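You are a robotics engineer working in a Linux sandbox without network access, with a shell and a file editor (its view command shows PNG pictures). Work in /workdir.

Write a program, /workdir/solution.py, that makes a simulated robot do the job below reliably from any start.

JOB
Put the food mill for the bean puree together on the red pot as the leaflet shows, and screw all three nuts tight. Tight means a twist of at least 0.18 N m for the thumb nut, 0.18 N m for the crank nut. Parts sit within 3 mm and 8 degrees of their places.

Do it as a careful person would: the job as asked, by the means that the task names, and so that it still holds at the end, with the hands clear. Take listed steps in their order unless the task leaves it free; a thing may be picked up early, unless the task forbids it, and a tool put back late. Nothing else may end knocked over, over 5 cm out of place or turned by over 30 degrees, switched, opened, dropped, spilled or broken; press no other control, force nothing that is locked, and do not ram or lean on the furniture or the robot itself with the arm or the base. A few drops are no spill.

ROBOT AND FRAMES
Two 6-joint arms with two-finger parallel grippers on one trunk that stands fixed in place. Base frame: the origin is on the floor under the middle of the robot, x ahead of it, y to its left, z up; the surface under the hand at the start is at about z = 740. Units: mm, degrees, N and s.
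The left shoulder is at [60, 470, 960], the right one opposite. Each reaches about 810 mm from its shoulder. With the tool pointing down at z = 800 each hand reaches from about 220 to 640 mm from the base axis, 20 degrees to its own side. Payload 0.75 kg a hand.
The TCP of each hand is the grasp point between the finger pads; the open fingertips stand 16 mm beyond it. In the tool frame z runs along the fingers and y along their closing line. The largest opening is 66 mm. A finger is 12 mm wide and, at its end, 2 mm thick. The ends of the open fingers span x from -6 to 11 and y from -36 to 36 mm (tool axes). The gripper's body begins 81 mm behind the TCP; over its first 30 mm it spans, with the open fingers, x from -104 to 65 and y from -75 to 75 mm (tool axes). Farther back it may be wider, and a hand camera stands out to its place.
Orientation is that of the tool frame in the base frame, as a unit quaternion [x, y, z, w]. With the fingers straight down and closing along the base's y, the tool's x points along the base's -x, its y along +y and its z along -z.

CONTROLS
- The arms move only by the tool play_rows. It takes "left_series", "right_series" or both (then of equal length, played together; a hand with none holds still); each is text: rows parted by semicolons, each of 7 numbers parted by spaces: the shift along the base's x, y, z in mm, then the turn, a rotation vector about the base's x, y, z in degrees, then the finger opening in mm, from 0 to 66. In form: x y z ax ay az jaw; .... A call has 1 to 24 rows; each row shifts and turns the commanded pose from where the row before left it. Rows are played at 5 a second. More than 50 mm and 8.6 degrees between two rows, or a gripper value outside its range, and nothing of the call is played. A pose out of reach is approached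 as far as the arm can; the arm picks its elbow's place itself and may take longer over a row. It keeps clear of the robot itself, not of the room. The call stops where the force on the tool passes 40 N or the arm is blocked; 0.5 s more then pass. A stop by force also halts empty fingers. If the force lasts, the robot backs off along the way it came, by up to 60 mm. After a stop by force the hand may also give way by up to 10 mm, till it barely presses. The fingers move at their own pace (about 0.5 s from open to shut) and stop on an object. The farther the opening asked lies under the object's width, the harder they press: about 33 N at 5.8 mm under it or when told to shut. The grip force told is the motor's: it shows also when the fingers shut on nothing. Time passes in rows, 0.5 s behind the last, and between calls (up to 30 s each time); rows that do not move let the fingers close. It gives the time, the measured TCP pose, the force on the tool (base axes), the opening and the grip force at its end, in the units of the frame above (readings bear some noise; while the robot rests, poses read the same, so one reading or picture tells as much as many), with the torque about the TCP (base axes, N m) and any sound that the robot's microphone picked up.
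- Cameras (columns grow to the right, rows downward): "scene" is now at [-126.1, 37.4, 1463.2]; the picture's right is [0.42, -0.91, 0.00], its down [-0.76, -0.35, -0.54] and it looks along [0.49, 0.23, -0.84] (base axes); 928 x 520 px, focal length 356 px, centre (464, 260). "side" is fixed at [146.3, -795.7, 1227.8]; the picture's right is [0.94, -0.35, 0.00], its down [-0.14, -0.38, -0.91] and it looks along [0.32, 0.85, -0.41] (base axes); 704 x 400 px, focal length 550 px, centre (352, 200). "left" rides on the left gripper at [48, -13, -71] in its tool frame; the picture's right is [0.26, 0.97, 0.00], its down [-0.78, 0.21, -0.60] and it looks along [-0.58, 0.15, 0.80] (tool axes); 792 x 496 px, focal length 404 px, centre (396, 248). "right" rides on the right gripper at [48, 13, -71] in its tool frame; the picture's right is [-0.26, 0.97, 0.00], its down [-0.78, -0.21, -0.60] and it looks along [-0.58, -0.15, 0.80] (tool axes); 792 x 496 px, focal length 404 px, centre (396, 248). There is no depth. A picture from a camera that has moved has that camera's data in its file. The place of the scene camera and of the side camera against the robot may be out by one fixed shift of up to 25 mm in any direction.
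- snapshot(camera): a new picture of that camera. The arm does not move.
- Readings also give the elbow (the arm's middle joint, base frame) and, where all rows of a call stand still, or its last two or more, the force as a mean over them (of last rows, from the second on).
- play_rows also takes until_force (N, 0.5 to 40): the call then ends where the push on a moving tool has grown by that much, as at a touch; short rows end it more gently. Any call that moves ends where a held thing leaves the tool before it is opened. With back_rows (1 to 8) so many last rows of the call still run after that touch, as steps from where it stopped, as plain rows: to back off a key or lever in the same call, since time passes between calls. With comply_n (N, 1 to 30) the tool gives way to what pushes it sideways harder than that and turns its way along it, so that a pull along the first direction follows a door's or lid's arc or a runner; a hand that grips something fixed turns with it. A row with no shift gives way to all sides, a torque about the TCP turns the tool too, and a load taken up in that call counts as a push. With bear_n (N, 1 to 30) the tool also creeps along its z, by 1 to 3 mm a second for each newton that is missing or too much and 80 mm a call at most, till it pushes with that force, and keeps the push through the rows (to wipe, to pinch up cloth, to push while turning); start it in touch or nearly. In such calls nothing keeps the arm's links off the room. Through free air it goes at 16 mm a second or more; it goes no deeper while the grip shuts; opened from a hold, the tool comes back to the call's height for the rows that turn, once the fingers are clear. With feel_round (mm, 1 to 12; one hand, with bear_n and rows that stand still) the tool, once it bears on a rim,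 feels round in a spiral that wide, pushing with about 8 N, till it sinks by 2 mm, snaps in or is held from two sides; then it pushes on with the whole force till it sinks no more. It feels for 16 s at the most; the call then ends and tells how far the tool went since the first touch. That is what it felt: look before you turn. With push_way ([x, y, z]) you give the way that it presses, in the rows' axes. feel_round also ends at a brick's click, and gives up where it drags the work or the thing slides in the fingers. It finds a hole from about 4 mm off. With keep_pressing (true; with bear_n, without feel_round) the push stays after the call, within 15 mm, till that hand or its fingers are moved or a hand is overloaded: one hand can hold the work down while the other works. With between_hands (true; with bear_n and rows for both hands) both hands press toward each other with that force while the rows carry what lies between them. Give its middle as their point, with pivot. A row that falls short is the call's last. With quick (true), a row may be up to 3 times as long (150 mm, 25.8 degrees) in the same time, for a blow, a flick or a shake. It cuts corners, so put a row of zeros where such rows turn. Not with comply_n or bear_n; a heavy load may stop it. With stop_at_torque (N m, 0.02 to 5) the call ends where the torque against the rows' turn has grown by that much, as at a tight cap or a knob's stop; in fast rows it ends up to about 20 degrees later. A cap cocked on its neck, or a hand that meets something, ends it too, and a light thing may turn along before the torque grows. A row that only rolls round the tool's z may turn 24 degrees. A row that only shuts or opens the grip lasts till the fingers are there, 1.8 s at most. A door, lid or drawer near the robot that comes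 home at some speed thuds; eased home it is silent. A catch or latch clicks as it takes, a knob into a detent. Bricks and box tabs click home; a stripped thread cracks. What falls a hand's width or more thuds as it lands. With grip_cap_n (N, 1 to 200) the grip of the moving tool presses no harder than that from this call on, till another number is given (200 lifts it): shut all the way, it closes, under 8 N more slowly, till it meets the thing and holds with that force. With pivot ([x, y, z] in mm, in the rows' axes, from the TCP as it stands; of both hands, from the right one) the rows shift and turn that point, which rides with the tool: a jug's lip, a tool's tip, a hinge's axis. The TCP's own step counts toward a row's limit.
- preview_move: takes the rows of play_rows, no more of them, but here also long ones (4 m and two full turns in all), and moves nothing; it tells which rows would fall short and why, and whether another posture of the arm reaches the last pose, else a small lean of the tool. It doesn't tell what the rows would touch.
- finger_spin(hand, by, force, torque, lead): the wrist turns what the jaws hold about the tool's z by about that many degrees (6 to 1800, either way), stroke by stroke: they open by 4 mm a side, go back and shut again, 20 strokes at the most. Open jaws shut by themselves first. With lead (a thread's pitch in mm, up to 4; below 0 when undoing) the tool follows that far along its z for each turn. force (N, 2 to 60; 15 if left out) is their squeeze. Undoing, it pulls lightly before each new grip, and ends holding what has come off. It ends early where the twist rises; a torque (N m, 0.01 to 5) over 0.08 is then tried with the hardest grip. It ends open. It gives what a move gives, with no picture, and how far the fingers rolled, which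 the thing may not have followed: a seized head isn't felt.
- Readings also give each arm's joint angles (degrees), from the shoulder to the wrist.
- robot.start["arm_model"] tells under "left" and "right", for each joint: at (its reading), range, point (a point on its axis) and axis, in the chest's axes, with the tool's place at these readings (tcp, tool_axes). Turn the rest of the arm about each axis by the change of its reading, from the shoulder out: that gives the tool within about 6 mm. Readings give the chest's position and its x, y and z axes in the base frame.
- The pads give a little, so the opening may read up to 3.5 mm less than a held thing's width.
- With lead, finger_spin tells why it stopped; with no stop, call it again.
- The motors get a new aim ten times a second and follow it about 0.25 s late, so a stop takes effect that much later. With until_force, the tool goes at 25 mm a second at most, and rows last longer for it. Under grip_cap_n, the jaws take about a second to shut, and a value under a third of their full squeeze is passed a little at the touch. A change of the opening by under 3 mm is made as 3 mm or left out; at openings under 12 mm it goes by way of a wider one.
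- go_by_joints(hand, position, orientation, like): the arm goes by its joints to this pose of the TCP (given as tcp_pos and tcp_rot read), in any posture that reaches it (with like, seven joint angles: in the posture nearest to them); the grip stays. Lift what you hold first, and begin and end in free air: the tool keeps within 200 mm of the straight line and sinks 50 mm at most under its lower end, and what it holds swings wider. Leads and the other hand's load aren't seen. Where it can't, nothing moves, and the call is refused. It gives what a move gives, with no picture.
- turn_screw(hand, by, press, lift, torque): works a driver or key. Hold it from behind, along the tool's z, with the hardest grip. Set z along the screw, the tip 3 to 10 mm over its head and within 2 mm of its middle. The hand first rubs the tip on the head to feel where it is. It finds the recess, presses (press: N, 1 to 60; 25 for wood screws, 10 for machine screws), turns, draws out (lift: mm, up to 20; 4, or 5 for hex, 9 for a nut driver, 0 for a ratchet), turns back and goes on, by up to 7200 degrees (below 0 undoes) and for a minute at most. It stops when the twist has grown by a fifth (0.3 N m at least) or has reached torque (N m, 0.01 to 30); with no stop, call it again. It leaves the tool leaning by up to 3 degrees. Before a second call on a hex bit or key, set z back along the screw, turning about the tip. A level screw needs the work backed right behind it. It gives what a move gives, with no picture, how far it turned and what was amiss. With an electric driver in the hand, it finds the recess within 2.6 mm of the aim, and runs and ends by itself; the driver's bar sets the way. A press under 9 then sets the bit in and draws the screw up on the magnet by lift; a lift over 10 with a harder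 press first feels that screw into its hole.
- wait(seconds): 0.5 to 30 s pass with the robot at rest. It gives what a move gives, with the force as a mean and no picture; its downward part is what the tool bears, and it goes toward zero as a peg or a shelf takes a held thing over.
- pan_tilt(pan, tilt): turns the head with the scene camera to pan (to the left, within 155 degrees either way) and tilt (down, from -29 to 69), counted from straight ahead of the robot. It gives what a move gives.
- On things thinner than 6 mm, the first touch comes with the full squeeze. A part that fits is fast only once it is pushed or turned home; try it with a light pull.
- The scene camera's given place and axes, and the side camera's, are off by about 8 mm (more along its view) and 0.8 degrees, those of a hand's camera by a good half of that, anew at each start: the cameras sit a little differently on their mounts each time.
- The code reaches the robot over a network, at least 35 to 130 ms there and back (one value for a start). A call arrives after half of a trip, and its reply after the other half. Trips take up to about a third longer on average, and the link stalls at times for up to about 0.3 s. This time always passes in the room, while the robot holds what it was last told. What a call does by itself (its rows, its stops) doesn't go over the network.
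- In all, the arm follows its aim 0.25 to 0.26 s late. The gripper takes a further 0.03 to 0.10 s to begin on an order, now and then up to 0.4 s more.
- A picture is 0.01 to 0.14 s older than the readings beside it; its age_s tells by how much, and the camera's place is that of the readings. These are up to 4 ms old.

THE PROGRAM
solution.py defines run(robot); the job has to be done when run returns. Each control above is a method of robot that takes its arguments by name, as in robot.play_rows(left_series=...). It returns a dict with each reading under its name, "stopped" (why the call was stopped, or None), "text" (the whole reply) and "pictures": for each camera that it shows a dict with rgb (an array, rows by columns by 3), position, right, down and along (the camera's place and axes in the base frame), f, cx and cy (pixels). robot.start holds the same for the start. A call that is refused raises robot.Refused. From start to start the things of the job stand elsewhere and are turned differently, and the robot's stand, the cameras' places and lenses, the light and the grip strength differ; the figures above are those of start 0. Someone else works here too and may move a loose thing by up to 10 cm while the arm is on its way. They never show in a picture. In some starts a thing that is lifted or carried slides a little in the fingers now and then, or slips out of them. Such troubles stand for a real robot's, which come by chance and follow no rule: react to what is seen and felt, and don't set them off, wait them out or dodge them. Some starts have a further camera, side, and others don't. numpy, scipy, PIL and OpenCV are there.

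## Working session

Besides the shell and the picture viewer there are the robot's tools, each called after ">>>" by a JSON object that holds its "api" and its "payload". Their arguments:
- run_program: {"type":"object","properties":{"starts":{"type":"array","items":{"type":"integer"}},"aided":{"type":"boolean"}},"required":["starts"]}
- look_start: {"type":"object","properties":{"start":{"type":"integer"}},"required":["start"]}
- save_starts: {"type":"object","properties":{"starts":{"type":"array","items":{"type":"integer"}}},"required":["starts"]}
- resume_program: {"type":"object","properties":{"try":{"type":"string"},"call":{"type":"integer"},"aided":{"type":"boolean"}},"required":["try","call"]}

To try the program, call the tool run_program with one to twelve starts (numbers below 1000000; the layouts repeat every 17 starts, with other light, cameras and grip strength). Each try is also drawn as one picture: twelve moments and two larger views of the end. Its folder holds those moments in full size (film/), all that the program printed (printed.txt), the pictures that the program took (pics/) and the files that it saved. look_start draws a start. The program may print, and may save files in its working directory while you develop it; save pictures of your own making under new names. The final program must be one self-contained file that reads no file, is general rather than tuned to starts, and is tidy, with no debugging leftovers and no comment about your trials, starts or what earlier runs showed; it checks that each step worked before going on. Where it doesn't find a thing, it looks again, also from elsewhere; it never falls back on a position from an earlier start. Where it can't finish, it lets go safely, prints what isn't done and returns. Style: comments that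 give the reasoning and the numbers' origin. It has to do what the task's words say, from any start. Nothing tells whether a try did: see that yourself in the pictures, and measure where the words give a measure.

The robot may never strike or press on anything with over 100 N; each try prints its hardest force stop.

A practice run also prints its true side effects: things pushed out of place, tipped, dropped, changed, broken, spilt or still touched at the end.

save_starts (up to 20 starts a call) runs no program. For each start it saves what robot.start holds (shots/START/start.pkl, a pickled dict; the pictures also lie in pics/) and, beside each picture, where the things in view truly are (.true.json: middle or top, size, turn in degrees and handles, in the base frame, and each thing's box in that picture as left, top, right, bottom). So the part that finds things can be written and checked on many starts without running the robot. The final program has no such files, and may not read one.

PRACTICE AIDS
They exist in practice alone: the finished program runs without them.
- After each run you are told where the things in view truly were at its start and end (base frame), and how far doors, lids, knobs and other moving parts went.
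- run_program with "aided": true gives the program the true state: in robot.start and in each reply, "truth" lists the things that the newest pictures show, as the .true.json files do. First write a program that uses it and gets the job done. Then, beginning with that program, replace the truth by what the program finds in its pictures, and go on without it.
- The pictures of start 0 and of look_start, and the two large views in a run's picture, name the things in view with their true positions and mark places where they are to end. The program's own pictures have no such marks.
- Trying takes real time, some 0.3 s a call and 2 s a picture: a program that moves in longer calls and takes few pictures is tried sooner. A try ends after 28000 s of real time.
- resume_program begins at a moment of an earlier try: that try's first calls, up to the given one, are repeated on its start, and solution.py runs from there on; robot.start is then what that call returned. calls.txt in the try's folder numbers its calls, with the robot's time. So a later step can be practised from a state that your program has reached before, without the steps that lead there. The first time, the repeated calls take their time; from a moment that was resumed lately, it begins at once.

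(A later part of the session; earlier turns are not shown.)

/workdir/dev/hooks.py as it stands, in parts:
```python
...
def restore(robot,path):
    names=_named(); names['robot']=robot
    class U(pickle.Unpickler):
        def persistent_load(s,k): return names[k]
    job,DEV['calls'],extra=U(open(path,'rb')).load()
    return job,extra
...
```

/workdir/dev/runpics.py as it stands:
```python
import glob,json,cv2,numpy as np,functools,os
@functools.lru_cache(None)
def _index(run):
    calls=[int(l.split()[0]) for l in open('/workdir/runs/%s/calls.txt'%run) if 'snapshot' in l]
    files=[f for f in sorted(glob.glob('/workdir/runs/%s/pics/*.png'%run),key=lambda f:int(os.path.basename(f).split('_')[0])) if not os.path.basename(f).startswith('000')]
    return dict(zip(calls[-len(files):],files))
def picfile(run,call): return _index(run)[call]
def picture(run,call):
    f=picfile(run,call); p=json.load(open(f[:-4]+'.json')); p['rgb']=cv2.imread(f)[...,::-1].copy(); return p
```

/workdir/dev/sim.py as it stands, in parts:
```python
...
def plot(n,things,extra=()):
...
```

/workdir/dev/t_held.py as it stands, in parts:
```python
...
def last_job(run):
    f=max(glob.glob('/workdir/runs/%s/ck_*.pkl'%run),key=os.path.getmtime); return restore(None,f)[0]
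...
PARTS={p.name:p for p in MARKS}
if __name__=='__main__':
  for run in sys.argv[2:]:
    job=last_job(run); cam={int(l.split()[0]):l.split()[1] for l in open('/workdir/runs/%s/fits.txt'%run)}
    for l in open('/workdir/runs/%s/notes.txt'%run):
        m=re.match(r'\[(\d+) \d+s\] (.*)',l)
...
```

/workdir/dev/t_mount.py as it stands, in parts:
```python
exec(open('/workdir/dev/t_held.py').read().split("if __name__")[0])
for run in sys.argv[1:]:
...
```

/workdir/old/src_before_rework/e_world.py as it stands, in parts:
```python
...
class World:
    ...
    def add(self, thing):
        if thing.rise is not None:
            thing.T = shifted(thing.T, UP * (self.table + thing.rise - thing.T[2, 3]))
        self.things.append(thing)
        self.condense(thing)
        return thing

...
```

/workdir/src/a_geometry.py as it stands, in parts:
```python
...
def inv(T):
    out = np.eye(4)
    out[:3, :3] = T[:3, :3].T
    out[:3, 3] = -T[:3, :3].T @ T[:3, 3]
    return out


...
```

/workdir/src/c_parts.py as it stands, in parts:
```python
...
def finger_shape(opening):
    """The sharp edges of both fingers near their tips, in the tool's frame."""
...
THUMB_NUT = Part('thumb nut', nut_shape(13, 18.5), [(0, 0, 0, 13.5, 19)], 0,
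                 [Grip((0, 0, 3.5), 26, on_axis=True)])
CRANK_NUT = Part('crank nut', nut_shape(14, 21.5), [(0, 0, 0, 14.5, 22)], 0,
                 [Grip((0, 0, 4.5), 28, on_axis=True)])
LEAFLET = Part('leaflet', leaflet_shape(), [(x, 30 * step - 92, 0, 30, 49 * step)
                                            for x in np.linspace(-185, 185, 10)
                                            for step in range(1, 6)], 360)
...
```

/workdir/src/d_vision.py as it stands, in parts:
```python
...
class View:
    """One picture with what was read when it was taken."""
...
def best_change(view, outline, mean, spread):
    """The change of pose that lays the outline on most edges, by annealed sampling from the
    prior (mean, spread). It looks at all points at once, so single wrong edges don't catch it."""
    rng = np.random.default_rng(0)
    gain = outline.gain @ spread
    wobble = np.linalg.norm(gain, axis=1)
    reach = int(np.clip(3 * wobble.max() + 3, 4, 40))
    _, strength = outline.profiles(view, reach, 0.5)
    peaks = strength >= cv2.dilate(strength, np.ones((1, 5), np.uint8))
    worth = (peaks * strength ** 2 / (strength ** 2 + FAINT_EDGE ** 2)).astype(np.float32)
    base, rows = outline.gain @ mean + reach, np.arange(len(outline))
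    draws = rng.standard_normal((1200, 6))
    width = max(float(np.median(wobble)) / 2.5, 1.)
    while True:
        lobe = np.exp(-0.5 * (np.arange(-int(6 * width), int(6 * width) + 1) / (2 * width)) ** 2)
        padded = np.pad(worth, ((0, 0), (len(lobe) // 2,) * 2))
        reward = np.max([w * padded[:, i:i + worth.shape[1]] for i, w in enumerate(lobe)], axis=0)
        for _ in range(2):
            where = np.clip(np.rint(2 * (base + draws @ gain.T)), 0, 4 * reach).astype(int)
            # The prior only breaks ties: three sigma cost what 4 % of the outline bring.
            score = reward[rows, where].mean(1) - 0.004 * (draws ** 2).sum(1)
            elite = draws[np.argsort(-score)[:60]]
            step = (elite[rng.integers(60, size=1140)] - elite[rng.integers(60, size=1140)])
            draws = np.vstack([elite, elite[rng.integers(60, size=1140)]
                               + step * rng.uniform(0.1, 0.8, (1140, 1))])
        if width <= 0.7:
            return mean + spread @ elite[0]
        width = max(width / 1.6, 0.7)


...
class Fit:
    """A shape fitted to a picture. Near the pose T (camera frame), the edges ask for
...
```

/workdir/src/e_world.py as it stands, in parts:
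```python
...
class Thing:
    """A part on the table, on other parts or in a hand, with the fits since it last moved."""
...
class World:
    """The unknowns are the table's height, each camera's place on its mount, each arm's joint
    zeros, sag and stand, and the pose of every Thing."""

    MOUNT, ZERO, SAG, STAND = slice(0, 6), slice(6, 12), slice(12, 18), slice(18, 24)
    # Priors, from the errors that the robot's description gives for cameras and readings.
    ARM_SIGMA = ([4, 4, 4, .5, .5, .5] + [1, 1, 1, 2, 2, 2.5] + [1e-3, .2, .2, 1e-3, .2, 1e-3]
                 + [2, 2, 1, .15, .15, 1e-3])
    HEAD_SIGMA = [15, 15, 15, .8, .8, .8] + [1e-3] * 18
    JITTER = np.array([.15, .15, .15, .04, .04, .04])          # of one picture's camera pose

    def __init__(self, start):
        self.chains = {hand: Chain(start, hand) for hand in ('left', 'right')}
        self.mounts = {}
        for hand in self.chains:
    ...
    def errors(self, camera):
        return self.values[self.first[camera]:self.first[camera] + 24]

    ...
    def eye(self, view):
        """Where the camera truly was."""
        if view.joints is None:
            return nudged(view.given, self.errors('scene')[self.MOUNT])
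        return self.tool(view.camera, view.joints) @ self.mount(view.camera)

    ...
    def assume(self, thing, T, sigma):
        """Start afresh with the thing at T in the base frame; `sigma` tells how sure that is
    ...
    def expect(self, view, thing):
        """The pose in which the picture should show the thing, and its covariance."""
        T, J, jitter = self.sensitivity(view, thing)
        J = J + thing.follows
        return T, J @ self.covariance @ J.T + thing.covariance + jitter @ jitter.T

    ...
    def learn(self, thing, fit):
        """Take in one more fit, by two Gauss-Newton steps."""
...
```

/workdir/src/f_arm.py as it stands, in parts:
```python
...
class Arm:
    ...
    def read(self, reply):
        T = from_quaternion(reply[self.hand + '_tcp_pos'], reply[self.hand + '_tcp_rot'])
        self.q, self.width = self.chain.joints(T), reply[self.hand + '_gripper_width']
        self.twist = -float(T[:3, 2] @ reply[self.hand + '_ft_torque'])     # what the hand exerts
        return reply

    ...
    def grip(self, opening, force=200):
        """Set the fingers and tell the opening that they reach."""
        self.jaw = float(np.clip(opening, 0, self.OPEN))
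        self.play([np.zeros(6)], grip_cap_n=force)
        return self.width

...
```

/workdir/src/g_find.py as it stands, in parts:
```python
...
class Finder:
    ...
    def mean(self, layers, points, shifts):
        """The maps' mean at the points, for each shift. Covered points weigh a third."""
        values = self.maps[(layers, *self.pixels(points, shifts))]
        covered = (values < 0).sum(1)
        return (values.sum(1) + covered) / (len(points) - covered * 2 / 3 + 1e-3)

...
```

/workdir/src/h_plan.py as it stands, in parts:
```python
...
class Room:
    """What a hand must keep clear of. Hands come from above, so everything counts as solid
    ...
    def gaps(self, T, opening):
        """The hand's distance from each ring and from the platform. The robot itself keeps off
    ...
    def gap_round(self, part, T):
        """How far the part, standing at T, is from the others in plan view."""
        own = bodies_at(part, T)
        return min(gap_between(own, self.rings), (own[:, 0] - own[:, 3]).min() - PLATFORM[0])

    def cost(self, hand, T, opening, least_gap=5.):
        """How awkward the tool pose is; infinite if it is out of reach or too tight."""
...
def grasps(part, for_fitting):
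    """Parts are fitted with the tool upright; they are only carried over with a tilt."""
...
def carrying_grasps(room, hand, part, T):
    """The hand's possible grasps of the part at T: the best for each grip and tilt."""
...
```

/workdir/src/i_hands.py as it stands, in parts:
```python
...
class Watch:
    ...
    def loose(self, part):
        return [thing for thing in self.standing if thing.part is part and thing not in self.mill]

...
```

```bash
cd /workdir; cat > dev/t_dead.py <<'E'
exec(open('/workdir/dev/t_held.py').read().split("if __name__")[0])
def note(*a): print(*a)
ims=[]
for run,part in (('024_start35',CRANK_NUT),('024_start47',THUMB_NUT)):
    job=last_job(run)
    for thing in job.loose(part):
        room=job.room(thing)
        print(run,thing.place,'gap',room.gap_round(part,thing.T))
        for hand in ('left','right'):
            print(' ',hand,[(round(c,1),g.yaw,g.tilt) for c,g in carrying_grasps(room,hand,part,thing.T)])
            best=sorted(((room.gaps(thing.T@g.G,g.grip.opening).min().round(1),g.yaw,g.tilt) for g in grasps(part,False) if Room(job.world,[]).cost(hand,thing.T@g.G,g.grip.opening)<np.inf),reverse=True)[:5]
            print('   widest',[(float(a),b,c) for a,b,c in best])
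    ims.append(plot(int(run.split('start')[1])%17,[(t.part,t.T) for t in job.standing if t.part is not LEAFLET]))
cv2.imwrite('/tmp/m.png',cv2.resize(np.hstack(ims),None,fx=1.5,fy=1.5))
for run in sorted(os.listdir('runs')):
    if run[:3] in('023','024'):
        f=sorted(glob.glob('runs/%s/ck_5_*.pkl'%run))
        job=restore(None,f[0])[0]; b,s,p,bu=job.mill[1:5]
        txt=open('runs/%s/notes.txt'%run).read(); seg=txt[txt.index('checkpoint 5_'):txt.index('checkpoint 6_')]
        print(run,'sieve',(inv(b.T)@s.T)[:2,3],'paddle',(inv(b.T)@p.T)[:2,3],'bush',(inv(b.T)@bu.T)[:2,3],'pushes',seg.count('pushed to -3'))
E
python dev/t_dead.py
```

```text
024_start35 [281.87 108.57 741.73] gap -0.8995411009059566
  left []
   widest [(0.8, 90, 28), (0.2, 90, 35), (0.0, 345, 0), (0.0, 345, -10), (0.0, 345, -20)]
  right []
   widest [(0.8, 90, 28), (0.2, 90, 35), (0.0, 315, -28), (0.0, 300, -20), (0.0, 300, -28)]
024_start47 [349.71 168.7  739.68] gap 4.87254433195411
  left []
   widest [(4.7, 45, 28), (4.0, 45, 35), (3.6, 45, 40), (3.6, 45, 20), (3.4, 45, 44)]
  right []
   widest [(3.6, 45, 40), (3.4, 45, 44), (3.1, 45, 48), (0.0, 90, 48), (0.0, 90, 44)]
024_start47 [ 341.03 -213.53  739.63] gap 86.09751800202493
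  left []
   widest []
  right [(np.float64(0.1), 45, 0), (np.float64(3.4), 45, -10), (np.float64(4.9), 75, 10), (np.float64(6.8), 45, -20), (np.float64(9.7), 45, -28), (np.float64(10.1), 345, 20), (np.float64(13.5), 300, 28), (np.float64(16.0), 270, 35), (np.float64(17.7), 270, 40), (np.float64(19.1), 270, 44), (np.float64(20.4), 270, 48)]
   widest [(75.4, 0, 10), (73.0, 15, 0), (72.7, 0, 0), (72.2, 90, 48), (71.8, 90, 44)]
023_start0 sieve [0.58 0.97] paddle [1.26 0.98] bush [1.61 1.27] pushes 7
023_start10 sieve [-0.12 -0.48] paddle [-0.93 -0.67] bush [-1.9 -0.9] pushes 1
023_start12 sieve [-0.4  -0.64] paddle [-0.33 -1.21] bush [ 0.34 -0.97] pushes 1
023_start8 sieve [ 0.27 -0.79] paddle [ 0.41 -1.43] bush [ 1.21 -0.41] pushes 7
024_start35 sieve [0.86 0.47] paddle [-0.07  0.13] bush [-0.79  0.02] pushes 1
024_start36 sieve [-0.84  0.15] paddle [-1.35 -0.48] bush [-1.84 -0.71] pushes 7
024_start37 sieve [ 2.56 -0.49] paddle [-0.83  0.07] bush [-0.55  0.11] pushes 5
024_start38 sieve [0.1 0.1] paddle [1.42 0.26] bush [2.23 0.54] pushes 4
024_start39 sieve [2.24 1.24] paddle [0.15 1.47] bush [0.29 2.26] pushes 1
024_start40 sieve [-1.32 -1.63] paddle [-0.68 -1.69] bush [-0.47 -2.39] pushes 16
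024_start41 sieve [ 1.37 -0.26] paddle [ 1.8  -0.56] bush [ 2.2  -0.29] pushes 13
024_start43 sieve [ 1.29 -0.41] paddle [1.27 0.3 ] bush [1.43 0.97] pushes 1
024_start45 sieve [-0.61 -0.74] paddle [-0.53 -1.67] bush [-0.02 -2.28] pushes 4
024_start47 sieve [-0.33 -0.31] paddle [-0.87 -0.89] bush [-0.44 -0.9 ] pushes 7
024_start48 sieve [1.1  0.11] paddle [-1.36 -0.23] bush [-1.93 -0.59] pushes 1
024_start49 sieve [ 0.74 -0.31] paddle [1.65 0.21] bush [2.3 0.5] pushes 1
```

```bash
cd /workdir; cp -r src old/src_024; cat > dev/t_fing.py <<'E'
exec(open('/workdir/dev/t_held.py').read().split("if __name__")[0])
import time
start=pickle.load(open('shots/0/start.pkl','rb'))
def pics():
    seen=set()
    for d in sorted(glob.glob('shots/*'))+sorted(glob.glob('runs/02[34]_*')):
        n=d.split('/')[1].split('start')[-1]
        if n in seen: continue
        seen.add(n)
        for h in('left','right'):
            f=glob.glob(d+'/pics/000_%s.png'%h)
            if f:
                p=json.load(open(f[0][:-4]+'.json')); p['rgb']=cv2.imread(f[0])[...,::-1].copy(); yield n,h,p
def first(view,w,h,mode):
    th=w.assume(Thing(None,h),np.eye(4),[.1]*6); T,C=w.expect(view,th); sh=finger_shape(66.1)
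    fit=Fit(view,sh,T,C)
    if mode>=1: fit=max(fit,Fit(view,sh,fit.T,C),key=lambda f:f.support)
    w.learn(th,fit); return fit
for mode in (0,1):
    out=[]; t=time.time()
    for n,h,p in pics():
        w=World(start); view=View(h,p,np.zeros(6)); fit=first(view,w,h,mode); out.append((fit.support,n,h,w.errors(h)[:6].copy()))
    out.sort(key=lambda x:x[0]); print('mode',mode,len(out),'%.0fs'%(time.time()-t),'std',np.std([o[3] for o in out],0),'mean',np.mean([o[3] for o in out],0))
    for o in out[:5]: print('  %.2f'%o[0],*o[1:])
E
python dev/t_fing.py; sed -i 's/reach = int(np.clip(3 \* wobble.max() + 3, 4, 40))/reach = int(np.clip(3 * wobble.max() + 3, 4, 90))/' src/d_vision.py; sed -i 's/ARM_SIGMA = (\[4, 4, 4, .5/ARM_SIGMA = ([3, 3, 6, .5/' src/e_world.py; python dev/t_fing.py
```

```text
mode 0 92 8s std [2.41 2.88 5.18 0.25 0.24 0.29] mean [ 0.44  1.13  0.34 -0.27  0.03  0.02]
  0.29 43 right [-6.12  0.74  1.92  0.05 -0.14  0.1 ]
  0.45 13 left [ 2.03  8.5  -2.53 -0.25  0.01  0.17]
  0.83 41 right [ 0.51  6.24 -0.89 -0.43  0.18  0.18]
  0.85 7 right [-0.47  4.36 -1.   -0.06 -0.07  0.3 ]
  0.85 40 right [ 1.17  0.21  7.06 -0.06  0.1   0.35]
mode 1 92 10s std [2.44 2.83 5.24 0.25 0.25 0.29] mean [ 0.46  1.1   0.46 -0.27  0.03  0.02]
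  0.29 43 right [-6.19  0.74  1.72  0.03 -0.15  0.07]
  0.83 41 right [ 0.46  6.23 -0.91 -0.45  0.21  0.19]
  0.85 7 right [-0.47  4.36 -1.   -0.06 -0.07  0.3 ]
  0.85 40 right [ 1.16  0.21  7.06 -0.06  0.1   0.35]
  0.87 25 right [-0.62  4.68  5.07 -0.21  0.27  0.08]
mode 0 92 8s std [2.33 2.84 5.33 0.24 0.26 0.29] mean [ 0.6   1.14  0.68 -0.28  0.02  0.03]
  0.15 43 right [ 2.69  6.94 13.74 -0.26  0.16 -0.05]
  0.64 13 left [ 4.73  5.87  9.73 -0.28  0.28  0.03]
  0.83 41 right [ 0.49  6.19 -0.89 -0.46  0.19  0.19]
  0.84 28 left [ 2.17  3.78 -3.71 -0.25 -0.88  0.27]
  0.85 7 right [-0.47  4.33 -1.   -0.08 -0.06  0.3 ]
mode 1 92 10s std [2.32 2.85 5.39 0.25 0.25 0.29] mean [ 0.55  1.15  0.58 -0.28  0.03  0.02]
  0.83 41 right [ 0.49  6.19 -0.89 -0.46  0.19  0.19]
  0.85 7 right [-0.47  4.33 -1.   -0.08 -0.06  0.3 ]
  0.85 40 right [ 1.16  0.21  7.07 -0.06  0.1   0.35]
  0.87 25 right [-0.61  4.65  5.08 -0.23  0.27  0.09]
  0.87 12 left [-0.59  4.97  7.32 -0.42 -0.22 -0.07]
```

```bash
cd /workdir && wc -l src/*.py dev/hooks.py && cat build.py && cat src/f_arm.py
```

```text
   106 src/a_geometry.py
   103 src/b_shapes.py
   164 src/c_parts.py
   187 src/d_vision.py
   241 src/e_world.py
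   178 src/f_arm.py
   162 src/g_find.py
   235 src/h_plan.py
   389 src/i_hands.py
   306 src/j_mill.py
   192 src/k_nuts.py
   124 src/l_pot.py
    82 src/m_job.py
    69 dev/hooks.py
  2538 total
import sys,glob
# build.py [extra files...]: concatenates src/ (and development extras) into solution.py
files=sorted(glob.glob('/workdir/src/[0a-z]_*.py'))+sys.argv[1:]
open('/workdir/solution.py','w').write(''.join(open(f).read() for f in files))
compile(open('/workdir/solution.py').read(),'solution.py','exec')


# ----------------------------------------------------------------------------------------
# Moving an arm whose joints are soft and have friction.
# ----------------------------------------------------------------------------------------

class Trouble(Exception):
    """A step didn't work; the text says what was seen or felt."""


class Arm:
    """A joint rests anywhere within a dead band round its aim, and that band sags with the
    load. So each aim leads the wanted angle by the sag and by half the band, and the rest is
    corrected from the readings. Only changes of the aim are sent, never the aim itself."""

    # Degrees, from the difference between commanded and read angles.
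    SAG = np.array([0, -1.55, -.75, 0, 0, 0])
    BAND, BAND_PER_LOAD = np.array([.2, .05, .45, .12, .12, .25]), np.array([0, .93, 0, 0, 0, 0])
    # Turning a big joint back by less than this is less exact than making up for it elsewhere.
    LEAST_RETURN = np.array([.25, .25, .5, .04, .04, .1])
    # What errors cost: 1 mm sideways as much as 2.5 mm of height, 2 degrees of lean, 0.5 of yaw.
    COST = np.array([1, 1, .4, .5, .5, 2])
    OPEN = 66.

    def __init__(self, robot, world, hand):
        self.robot, self.world, self.hand, self.chain = robot, world, hand, world.chains[hand]
        self.jaw = self.OPEN
        self.take_over(robot.start)

    def read(self, reply):
        T = from_quaternion(reply[self.hand + '_tcp_pos'], reply[self.hand + '_tcp_rot'])
        self.q, self.width = self.chain.joints(T), reply[self.hand + '_gripper_width']
        self.twist = -float(T[:3, 2] @ reply[self.hand + '_ft_torque'])     # what the hand exerts
        return reply

    def take_over(self, reply):
        """After a call in which the robot chose the aim, assume it is the read pose."""
        self.read(reply)
        self.way = np.zeros(6)
        self.aim = self.q + self.lead(self.q, self.way)
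        return reply

    @property
    def tool(self):
        return self.world.tool(self.hand, self.q)

    def band(self, q):
        return self.BAND + self.BAND_PER_LOAD * np.abs(self.chain.weight(q))

    def lead(self, q, way):
        return self.SAG * self.chain.weight(q) + way * self.band(q)

    def play(self, steps, **options):
        rows = ['%.3f %.3f %.3f %.4f %.4f %.4f %.1f' % (*step, self.jaw) for step in steps]
        for first in range(0, len(rows), 24):
            series = {self.hand + '_series': ';'.join(rows[first:first + 24])}
            reply = self.read(self.robot.play_rows(**series, **options))
            if reply['stopped']:
                self.take_over(reply)
                if 'stop_at_torque' in options:
                    break
                raise Trouble('the %s arm was stopped: %s' % (self.hand, reply['stopped']))
        return reply

    def follow(self, path, rest, touching=False):
        """Run through the joint angles in `path`, a row each, then stand for `rest` rows.
        Unless the tool may be touching something, the lag is then taken to be the dead band."""
        start, way = self.q, self.way.copy()
        moved, before, aims = np.zeros(6, bool), self.q, [self.aim]
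        for q in np.clip(path, *(self.chain.limits + (1, -1)).T):
            moving = np.abs(q - before) > 1e-4
            way[moving], moved = np.sign(q - before)[moving], moved | moving
            if before is start:                 # take up the slack before anything moves
                aims.append(np.where(moving, start + self.lead(start, way), self.aim))
            aims.append(np.where(moved, q + self.lead(q, way), self.aim))
            before = q
        steps, poses = [], [self.chain.tool(aim) for aim in aims]
        for A, B in zip(poses, poses[1:]):
            step = np.r_[(B - A)[:3, 3], rotvec((B @ inv(A))[:3, :3])]
            count = int(np.ceil(max(norm(step[:3]) / 48, norm(step[3:]) / 8.4, 1e-6)))
            steps += [step / count] * count
        self.aim, self.way = aims[-1], way
        self.play(steps + [np.zeros(6)] * rest)
        if not touching:
            self.aim = np.where(moved, self.q + self.lead(self.q, way), self.aim)

    def swing(self, T, speed=40., rest=3):
        """A long move, with all joints turning evenly: so it neither cuts through the arm's own
        stand nor straightens the wrist or rolls it past its stop. Where the tool would dip on
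        the way, it is raised. `speed` is the most mm in a row."""
        start, goal = self.q, self.world.joints_for(self.hand, T)
        poses = [self.chain.tool(q) for q in np.linspace(start, goal, 9)]
        steps = np.array([change_between(A, B) for A, B in zip(poses, poses[1:])])
        length, angle = (np.linalg.norm(part, axis=1).sum() for part in np.hsplit(steps, 2))
        count = int(np.ceil(max(length / speed, angle / min(8., speed / 4)))) + 2
        # The first and last two rows are shorter, so that a held part isn't jerked.
        pace, path = np.minimum(np.minimum(np.arange(count), np.arange(count)[::-1]) + 1, 3), []
        for share in np.cumsum(pace) / pace.sum():
            q = start + share * (goal - start)
            tool = self.chain.tool(q)
            dip = (poses[0] + share * (poses[-1] - poses[0]) - tool)[2, 3]
            path.append(self.chain.joints(shifted(tool, UP * dip)) if dip > .5 else q)
        self.follow(path, rest)

    def toward(self, T, point):
        """Joint angles that bring `point` (tool frame) to its place under T and spare the
        joints tiny returns."""
        goal = self.world.joints_for(self.hand, T)
        step = goal - self.q
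        axes, points = self.chain.axes(goal)
        tip = carried(self.chain.tool(goal), point)
        J = self.COST[:, None] * np.c_[np.cross(axes, tip - points) * RAD, axes].T
        hold, wanted = np.zeros(6, bool), J @ step
        for _ in range(3):
            hold |= np.abs(step) < np.where(step * self.way > 0, 0.03, self.LEAST_RETURN)
            A = J * ~hold
            start = (goal - self.q) * ~hold
            step = start + np.linalg.solve(A.T @ A + 0.05 * np.eye(6), A.T @ (wanted - A @ start))
        return self.q + step

    def glide(self, T, point=(0, 0, 0), speed=6., rest=3, touching=False):
        """A short, straight move."""
        goal = self.toward(T, point)
        A, B = self.chain.tool(self.q), self.chain.tool(goal)
        change = change_between(A, B)
        count = int(np.ceil(max(norm(change[:3]), 3 * norm(change[3:]), 1e-6) / speed))
        still = np.abs(goal - self.q) < 1e-6
        path = [np.where(still, self.q, self.chain.joints(blend(A, B, (i + 1) / count)))
                for i in range(count)]
        self.follow(path, rest, touching)

    def error(self, T, point=(0, 0, 0)):
        """How far `point` (base axes) and the tool's turn are from their places under T."""
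        tool = self.tool
        return np.r_[carried(tool, point) - carried(T, point), rotvec((tool @ inv(T))[:3, :3])]

    def settle(self, T, point=(0, 0, 0), within=0.3, tries=6):
        """Correct until `point` is within so many mm sideways; height and lean count less."""
        for _ in range(tries):
            error = self.error(T, point)
            if (norm(error[:2]) < within and abs(error[2]) < 1 + 5 * within
                    and norm(error[3:5]) < 0.6 + within and abs(error[5]) < 0.05 + within):
                return True
            self.glide(T, point, speed=3.)
        return False

    def haul(self, T, within):
        """Bring the tool to T against a drag: aim beyond T by as much as it has lagged."""
        beyond = T
        for _ in range(4):
            if norm(self.error(T)[:2]) < within:
                break
            beyond = shifted(beyond, -np.r_[np.clip(self.error(T)[:2], -10, 10), 0])
            self.glide(beyond, speed=3., touching=True)
        self.follow([self.q], 1)                # let the pull go before the fingers do

    @property
    def rolled(self):
        """The last joint's angle about the tool's z, which is clockwise seen from above."""
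        return self.chain.sense * self.q[5]

    def roll(self, to, rate=23.5, **options):
        """Turn the last joint alone, by `rate` degrees a row."""
        angle, axis = to - self.rolled, self.chain.tool(self.aim)[:3, 2]
        count = int(np.ceil(abs(angle) / rate + 1e-6))
        reply = self.play([np.r_[0, 0, 0, axis * angle / count]] * count, **options)
        self.aim[5], self.way[5] = self.q[5], 0
        return reply

    def grip(self, opening, force=200):
        """Set the fingers and tell the opening that they reach."""
        self.jaw = float(np.clip(opening, 0, self.OPEN))
        self.play([np.zeros(6)], grip_cap_n=force)
        return self.width

    def look(self):
        picture = self.robot.snapshot(camera=self.hand)['pictures'][self.hand]
        return View(self.hand, picture, self.q)
```

```bash
cd /workdir && cat src/i_hands.py
```

```text
# ----------------------------------------------------------------------------------------
# Keeping track of the things with the cameras.
# ----------------------------------------------------------------------------------------

# How well a pose is known before a picture is taken: mm along x, y, z, then degrees.
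JUST_FOUND = (30, 30, .2, .1, .1, 7)
JUST_SET_DOWN = (2.5, 2.5, .2, .1, .1, 4)
NUDGED = (9, 9, 2, .5, .5, 8)
ASKEW = (4, 4, 5, 5, 5, 8)
JUST_GRIPPED = (1.2, .3, .8, .7, 2, 1)
SLID_IN_GRIP = (5, 1, 5, 4, 9, 5)
NEAR_FIT = np.diag([1, 1, 1, .1, .1, 2.])       # the covariance for fitting once more

GOOD_FIT = 0.42         # share of an outline on edges: 0.5 to 0.9 if true, 0.2 by chance
SURE_FIT = 0.75         # an outline that is two pixels off stays under this
GOOD_FIND = 0.12        # that share times the Finder's score, which is 0.3 or more if true
EXPECTED = 0.35         # stands in for the Finder's score where a thing is thought to be

# Convex hulls round a finger, its root and its slide, in the tool's frame with y from the pad.
FINGER_HULLS = (
    [(7.8, 0, 16.2), (-1.8, 0, 16.2), (7.8, 2.5, 16.2), (-24, 6, -45), (-24, 29, -45),
     (20.5, 29, -45), (20.5, 4, -45)],
    [(18, 3, -28), (18, 24, -26), (31, 4, -46), (31, 32, -46), (-24, 6, -45), (-24, 32, -45)],
    [(x, y, z) for x, z in ((-24, -46), (15, -52), (15, -62)) for y in (0, 38)])


class Watch:
    def __init__(self, robot):
        self.robot, self.world = robot, World(robot.start)
        self.left, self.right = (Arm(robot, self.world, hand) for hand in ('left', 'right'))
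        self.standing = []                      # the Things on the table and in the mill
        self.mill = []                          # of these, the pot and what is seated on it
        self.held = {'left': None, 'right': None}
        self.fingers = {hand: self.world.assume(Thing(None, hand), np.eye(4), [.1] * 6)
                        for hand in self.held}
        self.refuted = []                       # where a close look didn't bear out a find
        self.head_view = self.table_top = None

    def room(self, *without, reserved=(), spare=0.):
        things = [thing for thing in self.standing if thing not in without]
        return Room(self.world, things, reserved, spare)

    def loose(self, part):
        return [thing for thing in self.standing if thing.part is part and thing not in self.mill]

    def missing(self):
        known = [thing.part for thing in [*self.standing, *self.held.values()] if thing]
        return [part for part in MARKS
                for _ in range((2 if part is THUMB_NUT else 1) - known.count(part))]

    def on_table(self, rings):
        """Whether they stand on it, with 15 mm to spare for what the head camera may be out."""
        return all(cv2.pointPolygonTest(self.table_top, (x, y), True) > min(radius, 70) + 15
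                   for x, y, _, radius, _ in rings)

    def stand(self, part, T, sigma, rise=0.):
        self.standing.append(self.world.assume(Thing(part, rise=rise), righted(T), sigma))
        return self.standing[-1]

    def look(self, arm):
        """A hand camera's picture, with the fingers marked as covering it."""
        view, fingers = arm.look(), self.fingers[arm.hand]
        for thing in list(self.world.things):
            if thing not in (*self.standing, *self.held.values(), *self.fingers.values()):
                self.world.forget(thing)
        if arm.width > 60 and len(fingers.fits) < 6:            # they tell where the camera sits
            fit = Fit(view, finger_shape(arm.width), *self.world.expect(view, fingers))
            if fit.support > GOOD_FIT:
                self.world.learn(fingers, fit)
        for hull in FINGER_HULLS:
            for side in (1, -1):
                points = (np.array(hull) + (0, arm.width / 2, 0)) * (1, side, 1)
                view.block(carried(inv(self.world.mount(arm.hand)), points), 3)
        return view

    def covering(self, view, thing):
        """The other things that may hide some of this one, as the camera sees them."""
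        if thing.hand:
            return []
        others = [other for other in self.standing
                  if other is not thing and norm(other.place - thing.place) < 300]
        others += [self.held[view.camera]] if self.held.get(view.camera) else []
        return [(other.part.shape, self.world.seen_from(view, other)) for other in others]

    def fit(self, view, thing):
        return Fit(view, thing.part.shape, *self.world.expect(view, thing),
                   self.covering(view, thing))

    def measure(self, view, thing, least_shown=0.12, fit=None):
        """Learn from the picture and tell True if it shows the thing about where it is thought
        to be. Tell False if it shows that the thing isn't there, None if it leaves that open."""
        fit = fit or self.fit(view, thing)
        trace(self, view, thing, fit, fit.support > GOOD_FIT and fit.shown > least_shown)
        if fit.support > GOOD_FIT and fit.shown > least_shown:
            self.world.learn(thing, fit)
            return True
        return False if fit.support < .28 and fit.shown > .3 else None

    def confirm(self, view, thing, sigma):
        """Measure the thing, and allow that it has moved by `sigma` if that fits clearly better."""
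        fit = self.fit(view, thing)
        if fit.support < SURE_FIT:
            moved = self.world.suppose(Thing(thing.part, thing.hand, thing.rise), thing.T, sigma)
            other = Fit(view, thing.part.shape, *self.world.expect(view, moved),
                        self.covering(view, thing))
            if other.support > max(fit.support, GOOD_FIT) + .06 and other.shown > .7 * fit.shown:
                note('  moved', thing.part.name, fit.support, other.support, change_between(fit.T, other.T))
                self.world.assume(thing, thing.T, sigma)
                fit = other
        return self.measure(view, thing, fit=fit)

    def measure_others(self, view, without):
        """Whatever else is in plain view helps to calibrate the arm."""
        for thing in self.standing:
            T = self.world.seen_from(view, thing)
            if (thing is not without and thing not in self.mill[2:] and thing.part is not LEAFLET
                    and 80 < T[2, 3] and norm(T[:3, 3]) < 420
                    and view.is_open(view.project(T[:3, 3]))):
                self.measure(view, thing, least_shown=0.6)

    def finder(self, view, without=None):
        finder = Finder(self.world, view)
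        for thing in self.standing + (self.refuted if view is self.head_view else []):
            if thing is not without:
                finder.explain(thing.part, thing.T)
        return finder

    def fit_anew(self, view, part, T):
        """Fit the part to the picture near T, wherever the robot's calibration would put it."""
        guess = self.world.suppose(Thing(part, rise=0.), righted(T), JUST_FOUND)
        (seen, covariance), others = self.world.expect(view, guess), self.covering(view, guess)
        covariance[:2] = covariance[:, :2] = 0
        covariance[[0, 1], [0, 1]] = 5. ** 2    # the step of the Finder's grid
        fit = Fit(view, part.shape, seen, covariance, others)
        if fit.support < .65:
            fit = max(fit, Fit(view, part.shape, fit.T, covariance, others), key=lambda f: f.support)
        if part in (POT, PADDLE) and fit.support > GOOD_FIT - .1:
            fit = Fit(view, part.shape, best_yaw(view, part, fit.T, others), NEAR_FIT, others)
        return fit

    def locate(self, view, finder, part, area, former=None):
        """Search the area for the part and tell its Thing, or None. That is the `former` one
        if it hasn't moved; otherwise the former is struck off."""
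        self.standing = [thing for thing in self.standing if thing is not former]
        candidates = finder.search(part, area, None if part is LEAFLET else self.table_top)
        if former:
            candidates.insert(0, (EXPECTED, self.world.eye(view) @ self.fit(view, former).T))
        fit, most = None, GOOD_FIND
        for score, T in candidates:
            if score > most:
                other = self.fit_anew(view, part, T)
                worth = score * other.support * min(1.5 * other.shown, 1)
                if other.support > GOOD_FIT + .06 and worth > most:
                    fit, most = other, worth
        if fit is None:
            return None
        thing = None
        if former:
            seen, covariance = self.world.expect(view, former)
            off = yaw_of(inv(seen) @ fit.T)
            same = fit.T @ upright((0, 0, 0), wrap(off, part.period or 1e-3) - off)
            change = change_between(seen, same)
            if change @ np.linalg.solve(covariance + np.eye(6), change) < 30:
                thing = former
                fit = Fit(view, part.shape, same, NEAR_FIT, self.covering(view, former))
                self.standing.append(former)
        thing = thing or self.stand(part, self.world.eye(view) @ fit.T, JUST_FOUND)
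        trace(self, view, thing, fit, True)
        self.world.learn(thing, fit)
        if thing is not former: note('found', part.name, 'worth', most, thing.place, yaw_of(thing.T), former and former.place)
        return thing

    def find_missing(self, view):
        if not self.missing():
            return
        finder = self.finder(view)
        for part in self.missing():
            thing = self.locate(view, finder, part, LEAFLET_AREA if part is LEAFLET else WORK_AREA)
            if thing:
                finder.explain(part, thing.T)

    def watch_table(self):
        """Check with the head camera that the loose things are still where they were, and search
        for those that aren't. What isn't found elsewhere is left for a close look to settle."""
        view = View('scene', self.robot.snapshot(camera='scene')['pictures']['scene'])
        self.head_view, self.table_top = view, Finder(self.world, view).table_top()
        for thing in list(self.standing):
            if thing.rise == 0 and thing not in self.mill and thing.part is not LEAFLET:
                fit = self.fit(view, thing)
                if fit.shown > .6 and fit.support < GOOD_FIT:
                    note('doubt', thing.part.name, fit.support, thing.place)
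                    if not self.locate(view, self.finder(view, thing), thing.part, WORK_AREA, thing):
                        self.standing.append(thing)
                elif fit.support > GOOD_FIT and not thing.fits:
                    self.world.learn(thing, fit)
        self.find_missing(view)


# ----------------------------------------------------------------------------------------
# Going about the table, picking things up and setting them down.
# ----------------------------------------------------------------------------------------

class Workbench(Watch):
    def __init__(self, robot):
        super().__init__(robot)
        self.taken_from = None                  # the pose that the held part had

    def lowest(self, arm, T):
        """Height of the lowest point of the hand and of what it holds, with the tool at T."""
        points, held = hand_points(round(arm.jaw)), self.held[arm.hand]
        if held:
            rings = held.part.bodies
            points = np.vstack([points] + [carried(held.T, rings[:, :3] * (1, 1, 0) + np.outer(
                rings[:, 3], heading(a))) for a in range(0, 360, 90)])
        return carried(T, points)[:, 2].min()

    def overhead(self, arm, T):
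        """T, raised till hand and load pass over every part; the paddle is the tallest."""
        top = max([self.world.table + PADDLE.height] + [
            thing.place[2] + thing.part.height for thing in self.standing if thing.rise != 0])
        return within_reach(arm.chain, shifted(T, UP * max(top + 22 - self.lowest(arm, T), 0)))

    def rise(self, arm, rest=0):
        """Straight up, out of whatever stands round the hand."""
        start, end = arm.tool, self.overhead(arm, arm.tool)
        height = end[2, 3] - start[2, 3]
        if height > 8:
            steps = np.unique(np.minimum(np.cumsum([3, 7, 14] + [24] * 12), height))
            arm.follow([self.world.joints_for(arm.hand, within_reach(
                arm.chain, shifted(start, UP * step))) for step in steps], rest)

    def travel(self, arm, T, speed=40.):
        """Up, over and down to T."""
        if norm((T - arm.tool)[:2, 3]) > 25 or norm(change_between(arm.tool, T)[3:]) > 20:
            self.rise(arm)
            over = self.overhead(arm, T)
            if over[2, 3] < T[2, 3] + 5:
                return arm.swing(T, speed)
            arm.swing(over, speed, rest=1)
        arm.glide(T, speed=20.)

    def park(self, arm):
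        """Out of the other arm's way and out of the head camera's view of the table."""
        angle = 35 if arm is self.left else -10                # the table ends farther to the left
        place = arm.chain.shoulder + 250 * heading(angle) + 30 * UP
        if norm(arm.tool[:3, 3] - place) > 30:
            self.travel(arm, upright(place, angle) @ DOWN)

    def viewpoint(self, arm, tool, place, distance):
        """The tool, turned as in `tool`, where its camera sees `place` clear of the fingers."""
        slant = np.interp(distance, (240, 330), (25, 32)) * RAD    # large things need the middle
        direction = np.array([-np.sin(slant), 0, np.cos(slant)])
        spot = self.world.mount(arm.hand)[:3, 3] * (1, 0, 1) + distance * direction
        return self.overhead(arm, shifted(tool, place - carried(tool, spot)))

    def survey(self):
        """With both arms out of the way, the head camera sees the whole table."""
        self.park(self.left)
        self.park(self.right)
        if self.head_view is None:
            self.robot.pan_tilt(pan=14, tilt=52)                # at the middle of the work area
        self.watch_table()

    def sweep(self, part):
        """Search with the hands' cameras, which see what is hidden from the head."""
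        for arm in (self.left, self.right):
            inward = -np.sign(arm.chain.shoulder[1])
            for radius, angle in ((230, 55), (230, 25), (230, -5), (400, 0), (400, 28), (400, 55)):
                if part in self.missing():
                    place = arm.chain.shoulder + radius * heading(inward * angle) + 80 * UP
                    self.travel(arm, upright(place, inward * angle) @ pose(turn=(0, 15, 0)) @ DOWN)
                    self.find_missing(self.look(arm))
            self.park(arm)

    def require(self, part):
        """Look over the table, and tell the loose Thing of this kind that is handiest."""
        self.survey()
        if not self.loose(part):
            self.sweep(part)
        if not self.loose(part):
            raise Trouble('the %s is not found standing on the table' % part.name)
        return min(self.loose(part), key=lambda thing: (
            thing.rise == 0, norm(thing.place - self.left.chain.shoulder)))

    def inspect(self, arm, thing, tool):
        """Look at the thing from above with the tool turned as in `tool`. Tell its Thing, which
        is a new one if it has been moved, or None if it isn't near."""
        part = thing.part
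        middle = carried(thing.T, np.r_[part.bodies[:, :2].mean(0), part.height / 2])
        self.park(self.right if arm is self.left else self.left)
        self.travel(arm, self.viewpoint(arm, tool, middle, 330 if part in (POT, BOWL, BAR) else 240))
        view = self.look(arm)
        if thing.rise is None:                  # it lies in the mill, but not as it should
            if self.confirm(view, thing, ASKEW):
                return thing
            return self.standing.remove(thing)
        # Someone may have moved it by up to 100 mm.
        area = thing.place[:2] + np.array([[-125], [125]])
        found = self.locate(view, self.finder(view, thing), part, area, thing)
        if found is None:
            note('refuted', part.name, thing.place)
            return self.refuted.append(thing)
        self.measure_others(view, found)
        self.table_top = Finder(self.world, self.head_view).table_top()    # better calibrated now
        return found

    def reach_round(self, arm, thing, grasp):
        """Bring the open fingers down to the grasp, looking twice on the way. Tells whether the
        thing is there."""
        def above(height):
            return within_reach(arm.chain, shifted(thing.T @ grasp.G, UP * height))

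        self.travel(arm, above(45))
        if not self.confirm(self.look(arm), thing, NUDGED):
            return False
        arm.jaw = grasp.grip.opening
        arm.glide(above(18), PAD, speed=10.)
        arm.settle(above(18), PAD, within=1.6, tries=3)
        arm.glide(above(5), PAD)
        if self.measure(self.look(arm), thing) is False:
            return False
        arm.glide(above(0), PAD, speed=2.5, touching=True)
        arm.settle(above(0), PAD, within=1.2, tries=2)
        return True

    def close_in(self, arm, thing, grasp):
        """Shut the fingers on the thing. Tells the tool's offset from the grasp, or None, with
        the hand open and raised, if the thing isn't there."""
        if self.reach_round(arm, thing, grasp):
            offset = change_between(thing.T @ grasp.G, arm.tool)[:3] * (1, 0, 1)
            arm.grip(0)
            note('gripped', thing.part.name, arm.width, offset)
            if grasp.grip.agrees(arm.width):
                return offset
        self.withdraw(arm, grasp.grip.opening)
        self.world.assume(thing, thing.T, NUDGED)
        return None

    def withdraw(self, arm, opening):
        """Open no wider than there is room for, and go up."""
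        arm.grip(opening)
        self.rise(arm)
        arm.jaw = arm.OPEN

    def pick(self, arm, thing, grasp):
        """Take the thing up. Tells False, with the hand empty, if it isn't where it was."""
        offset = self.close_in(arm, thing, grasp)
        if offset is None:
            return False
        if thing.rise == 0:
            self.taken_from = thing.T
        self.standing.remove(thing)
        self.held[arm.hand] = self.world.assume(Thing(thing.part, arm.hand),
                                                shifted(grasp.held, -offset), JUST_GRIPPED)
        self.rise(arm, rest=2)
        self.check_grip(arm, self.look(arm))
        return True

    def holds(self, arm):
        held = self.held[arm.hand]
        return held is not None and any(grip.agrees(arm.width) for grip in held.part.grips)

    def check_grip(self, arm, view):
        """Measure how the part lies in the fingers now."""
        held = self.held[arm.hand]
        note('  in hand was', inv(held.T)[:3, 3], rotvec(inv(held.T @ DOWN)[:3, :3]))
        self.world.assume(held, held.T, JUST_GRIPPED)
        if not (self.holds(arm) and self.confirm(view, held, SLID_IN_GRIP)):
            raise Trouble('the %s is not seen in the fingers' % held.part.name)
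        return held

    def let_go(self, arm, sigma, rise=0.):
        held, self.held[arm.hand] = self.held[arm.hand], None
        thing = self.stand(held.part, arm.tool @ held.T, sigma, rise)
        self.withdraw(arm, arm.width + 18)
        return thing

    def set_down(self, arm, there, by_sight=True):
        """Put the held part on the table, pressing a little so that it surely stands."""
        held = self.held[arm.hand]
        self.travel(arm, shifted(there, UP * 20) @ inv(held.T), speed=30.)
        if by_sight:
            self.check_grip(arm, self.look(arm))
        arm.glide(shifted(there, UP * 6) @ inv(held.T), held.place)
        arm.glide(shifted(there, UP * -3.5) @ inv(held.T), held.place, speed=2., touching=True)
        note('set down', (arm.tool @ held.T - there)[2, 3])
        self.let_go(arm, JUST_SET_DOWN if by_sight else NUDGED)
```

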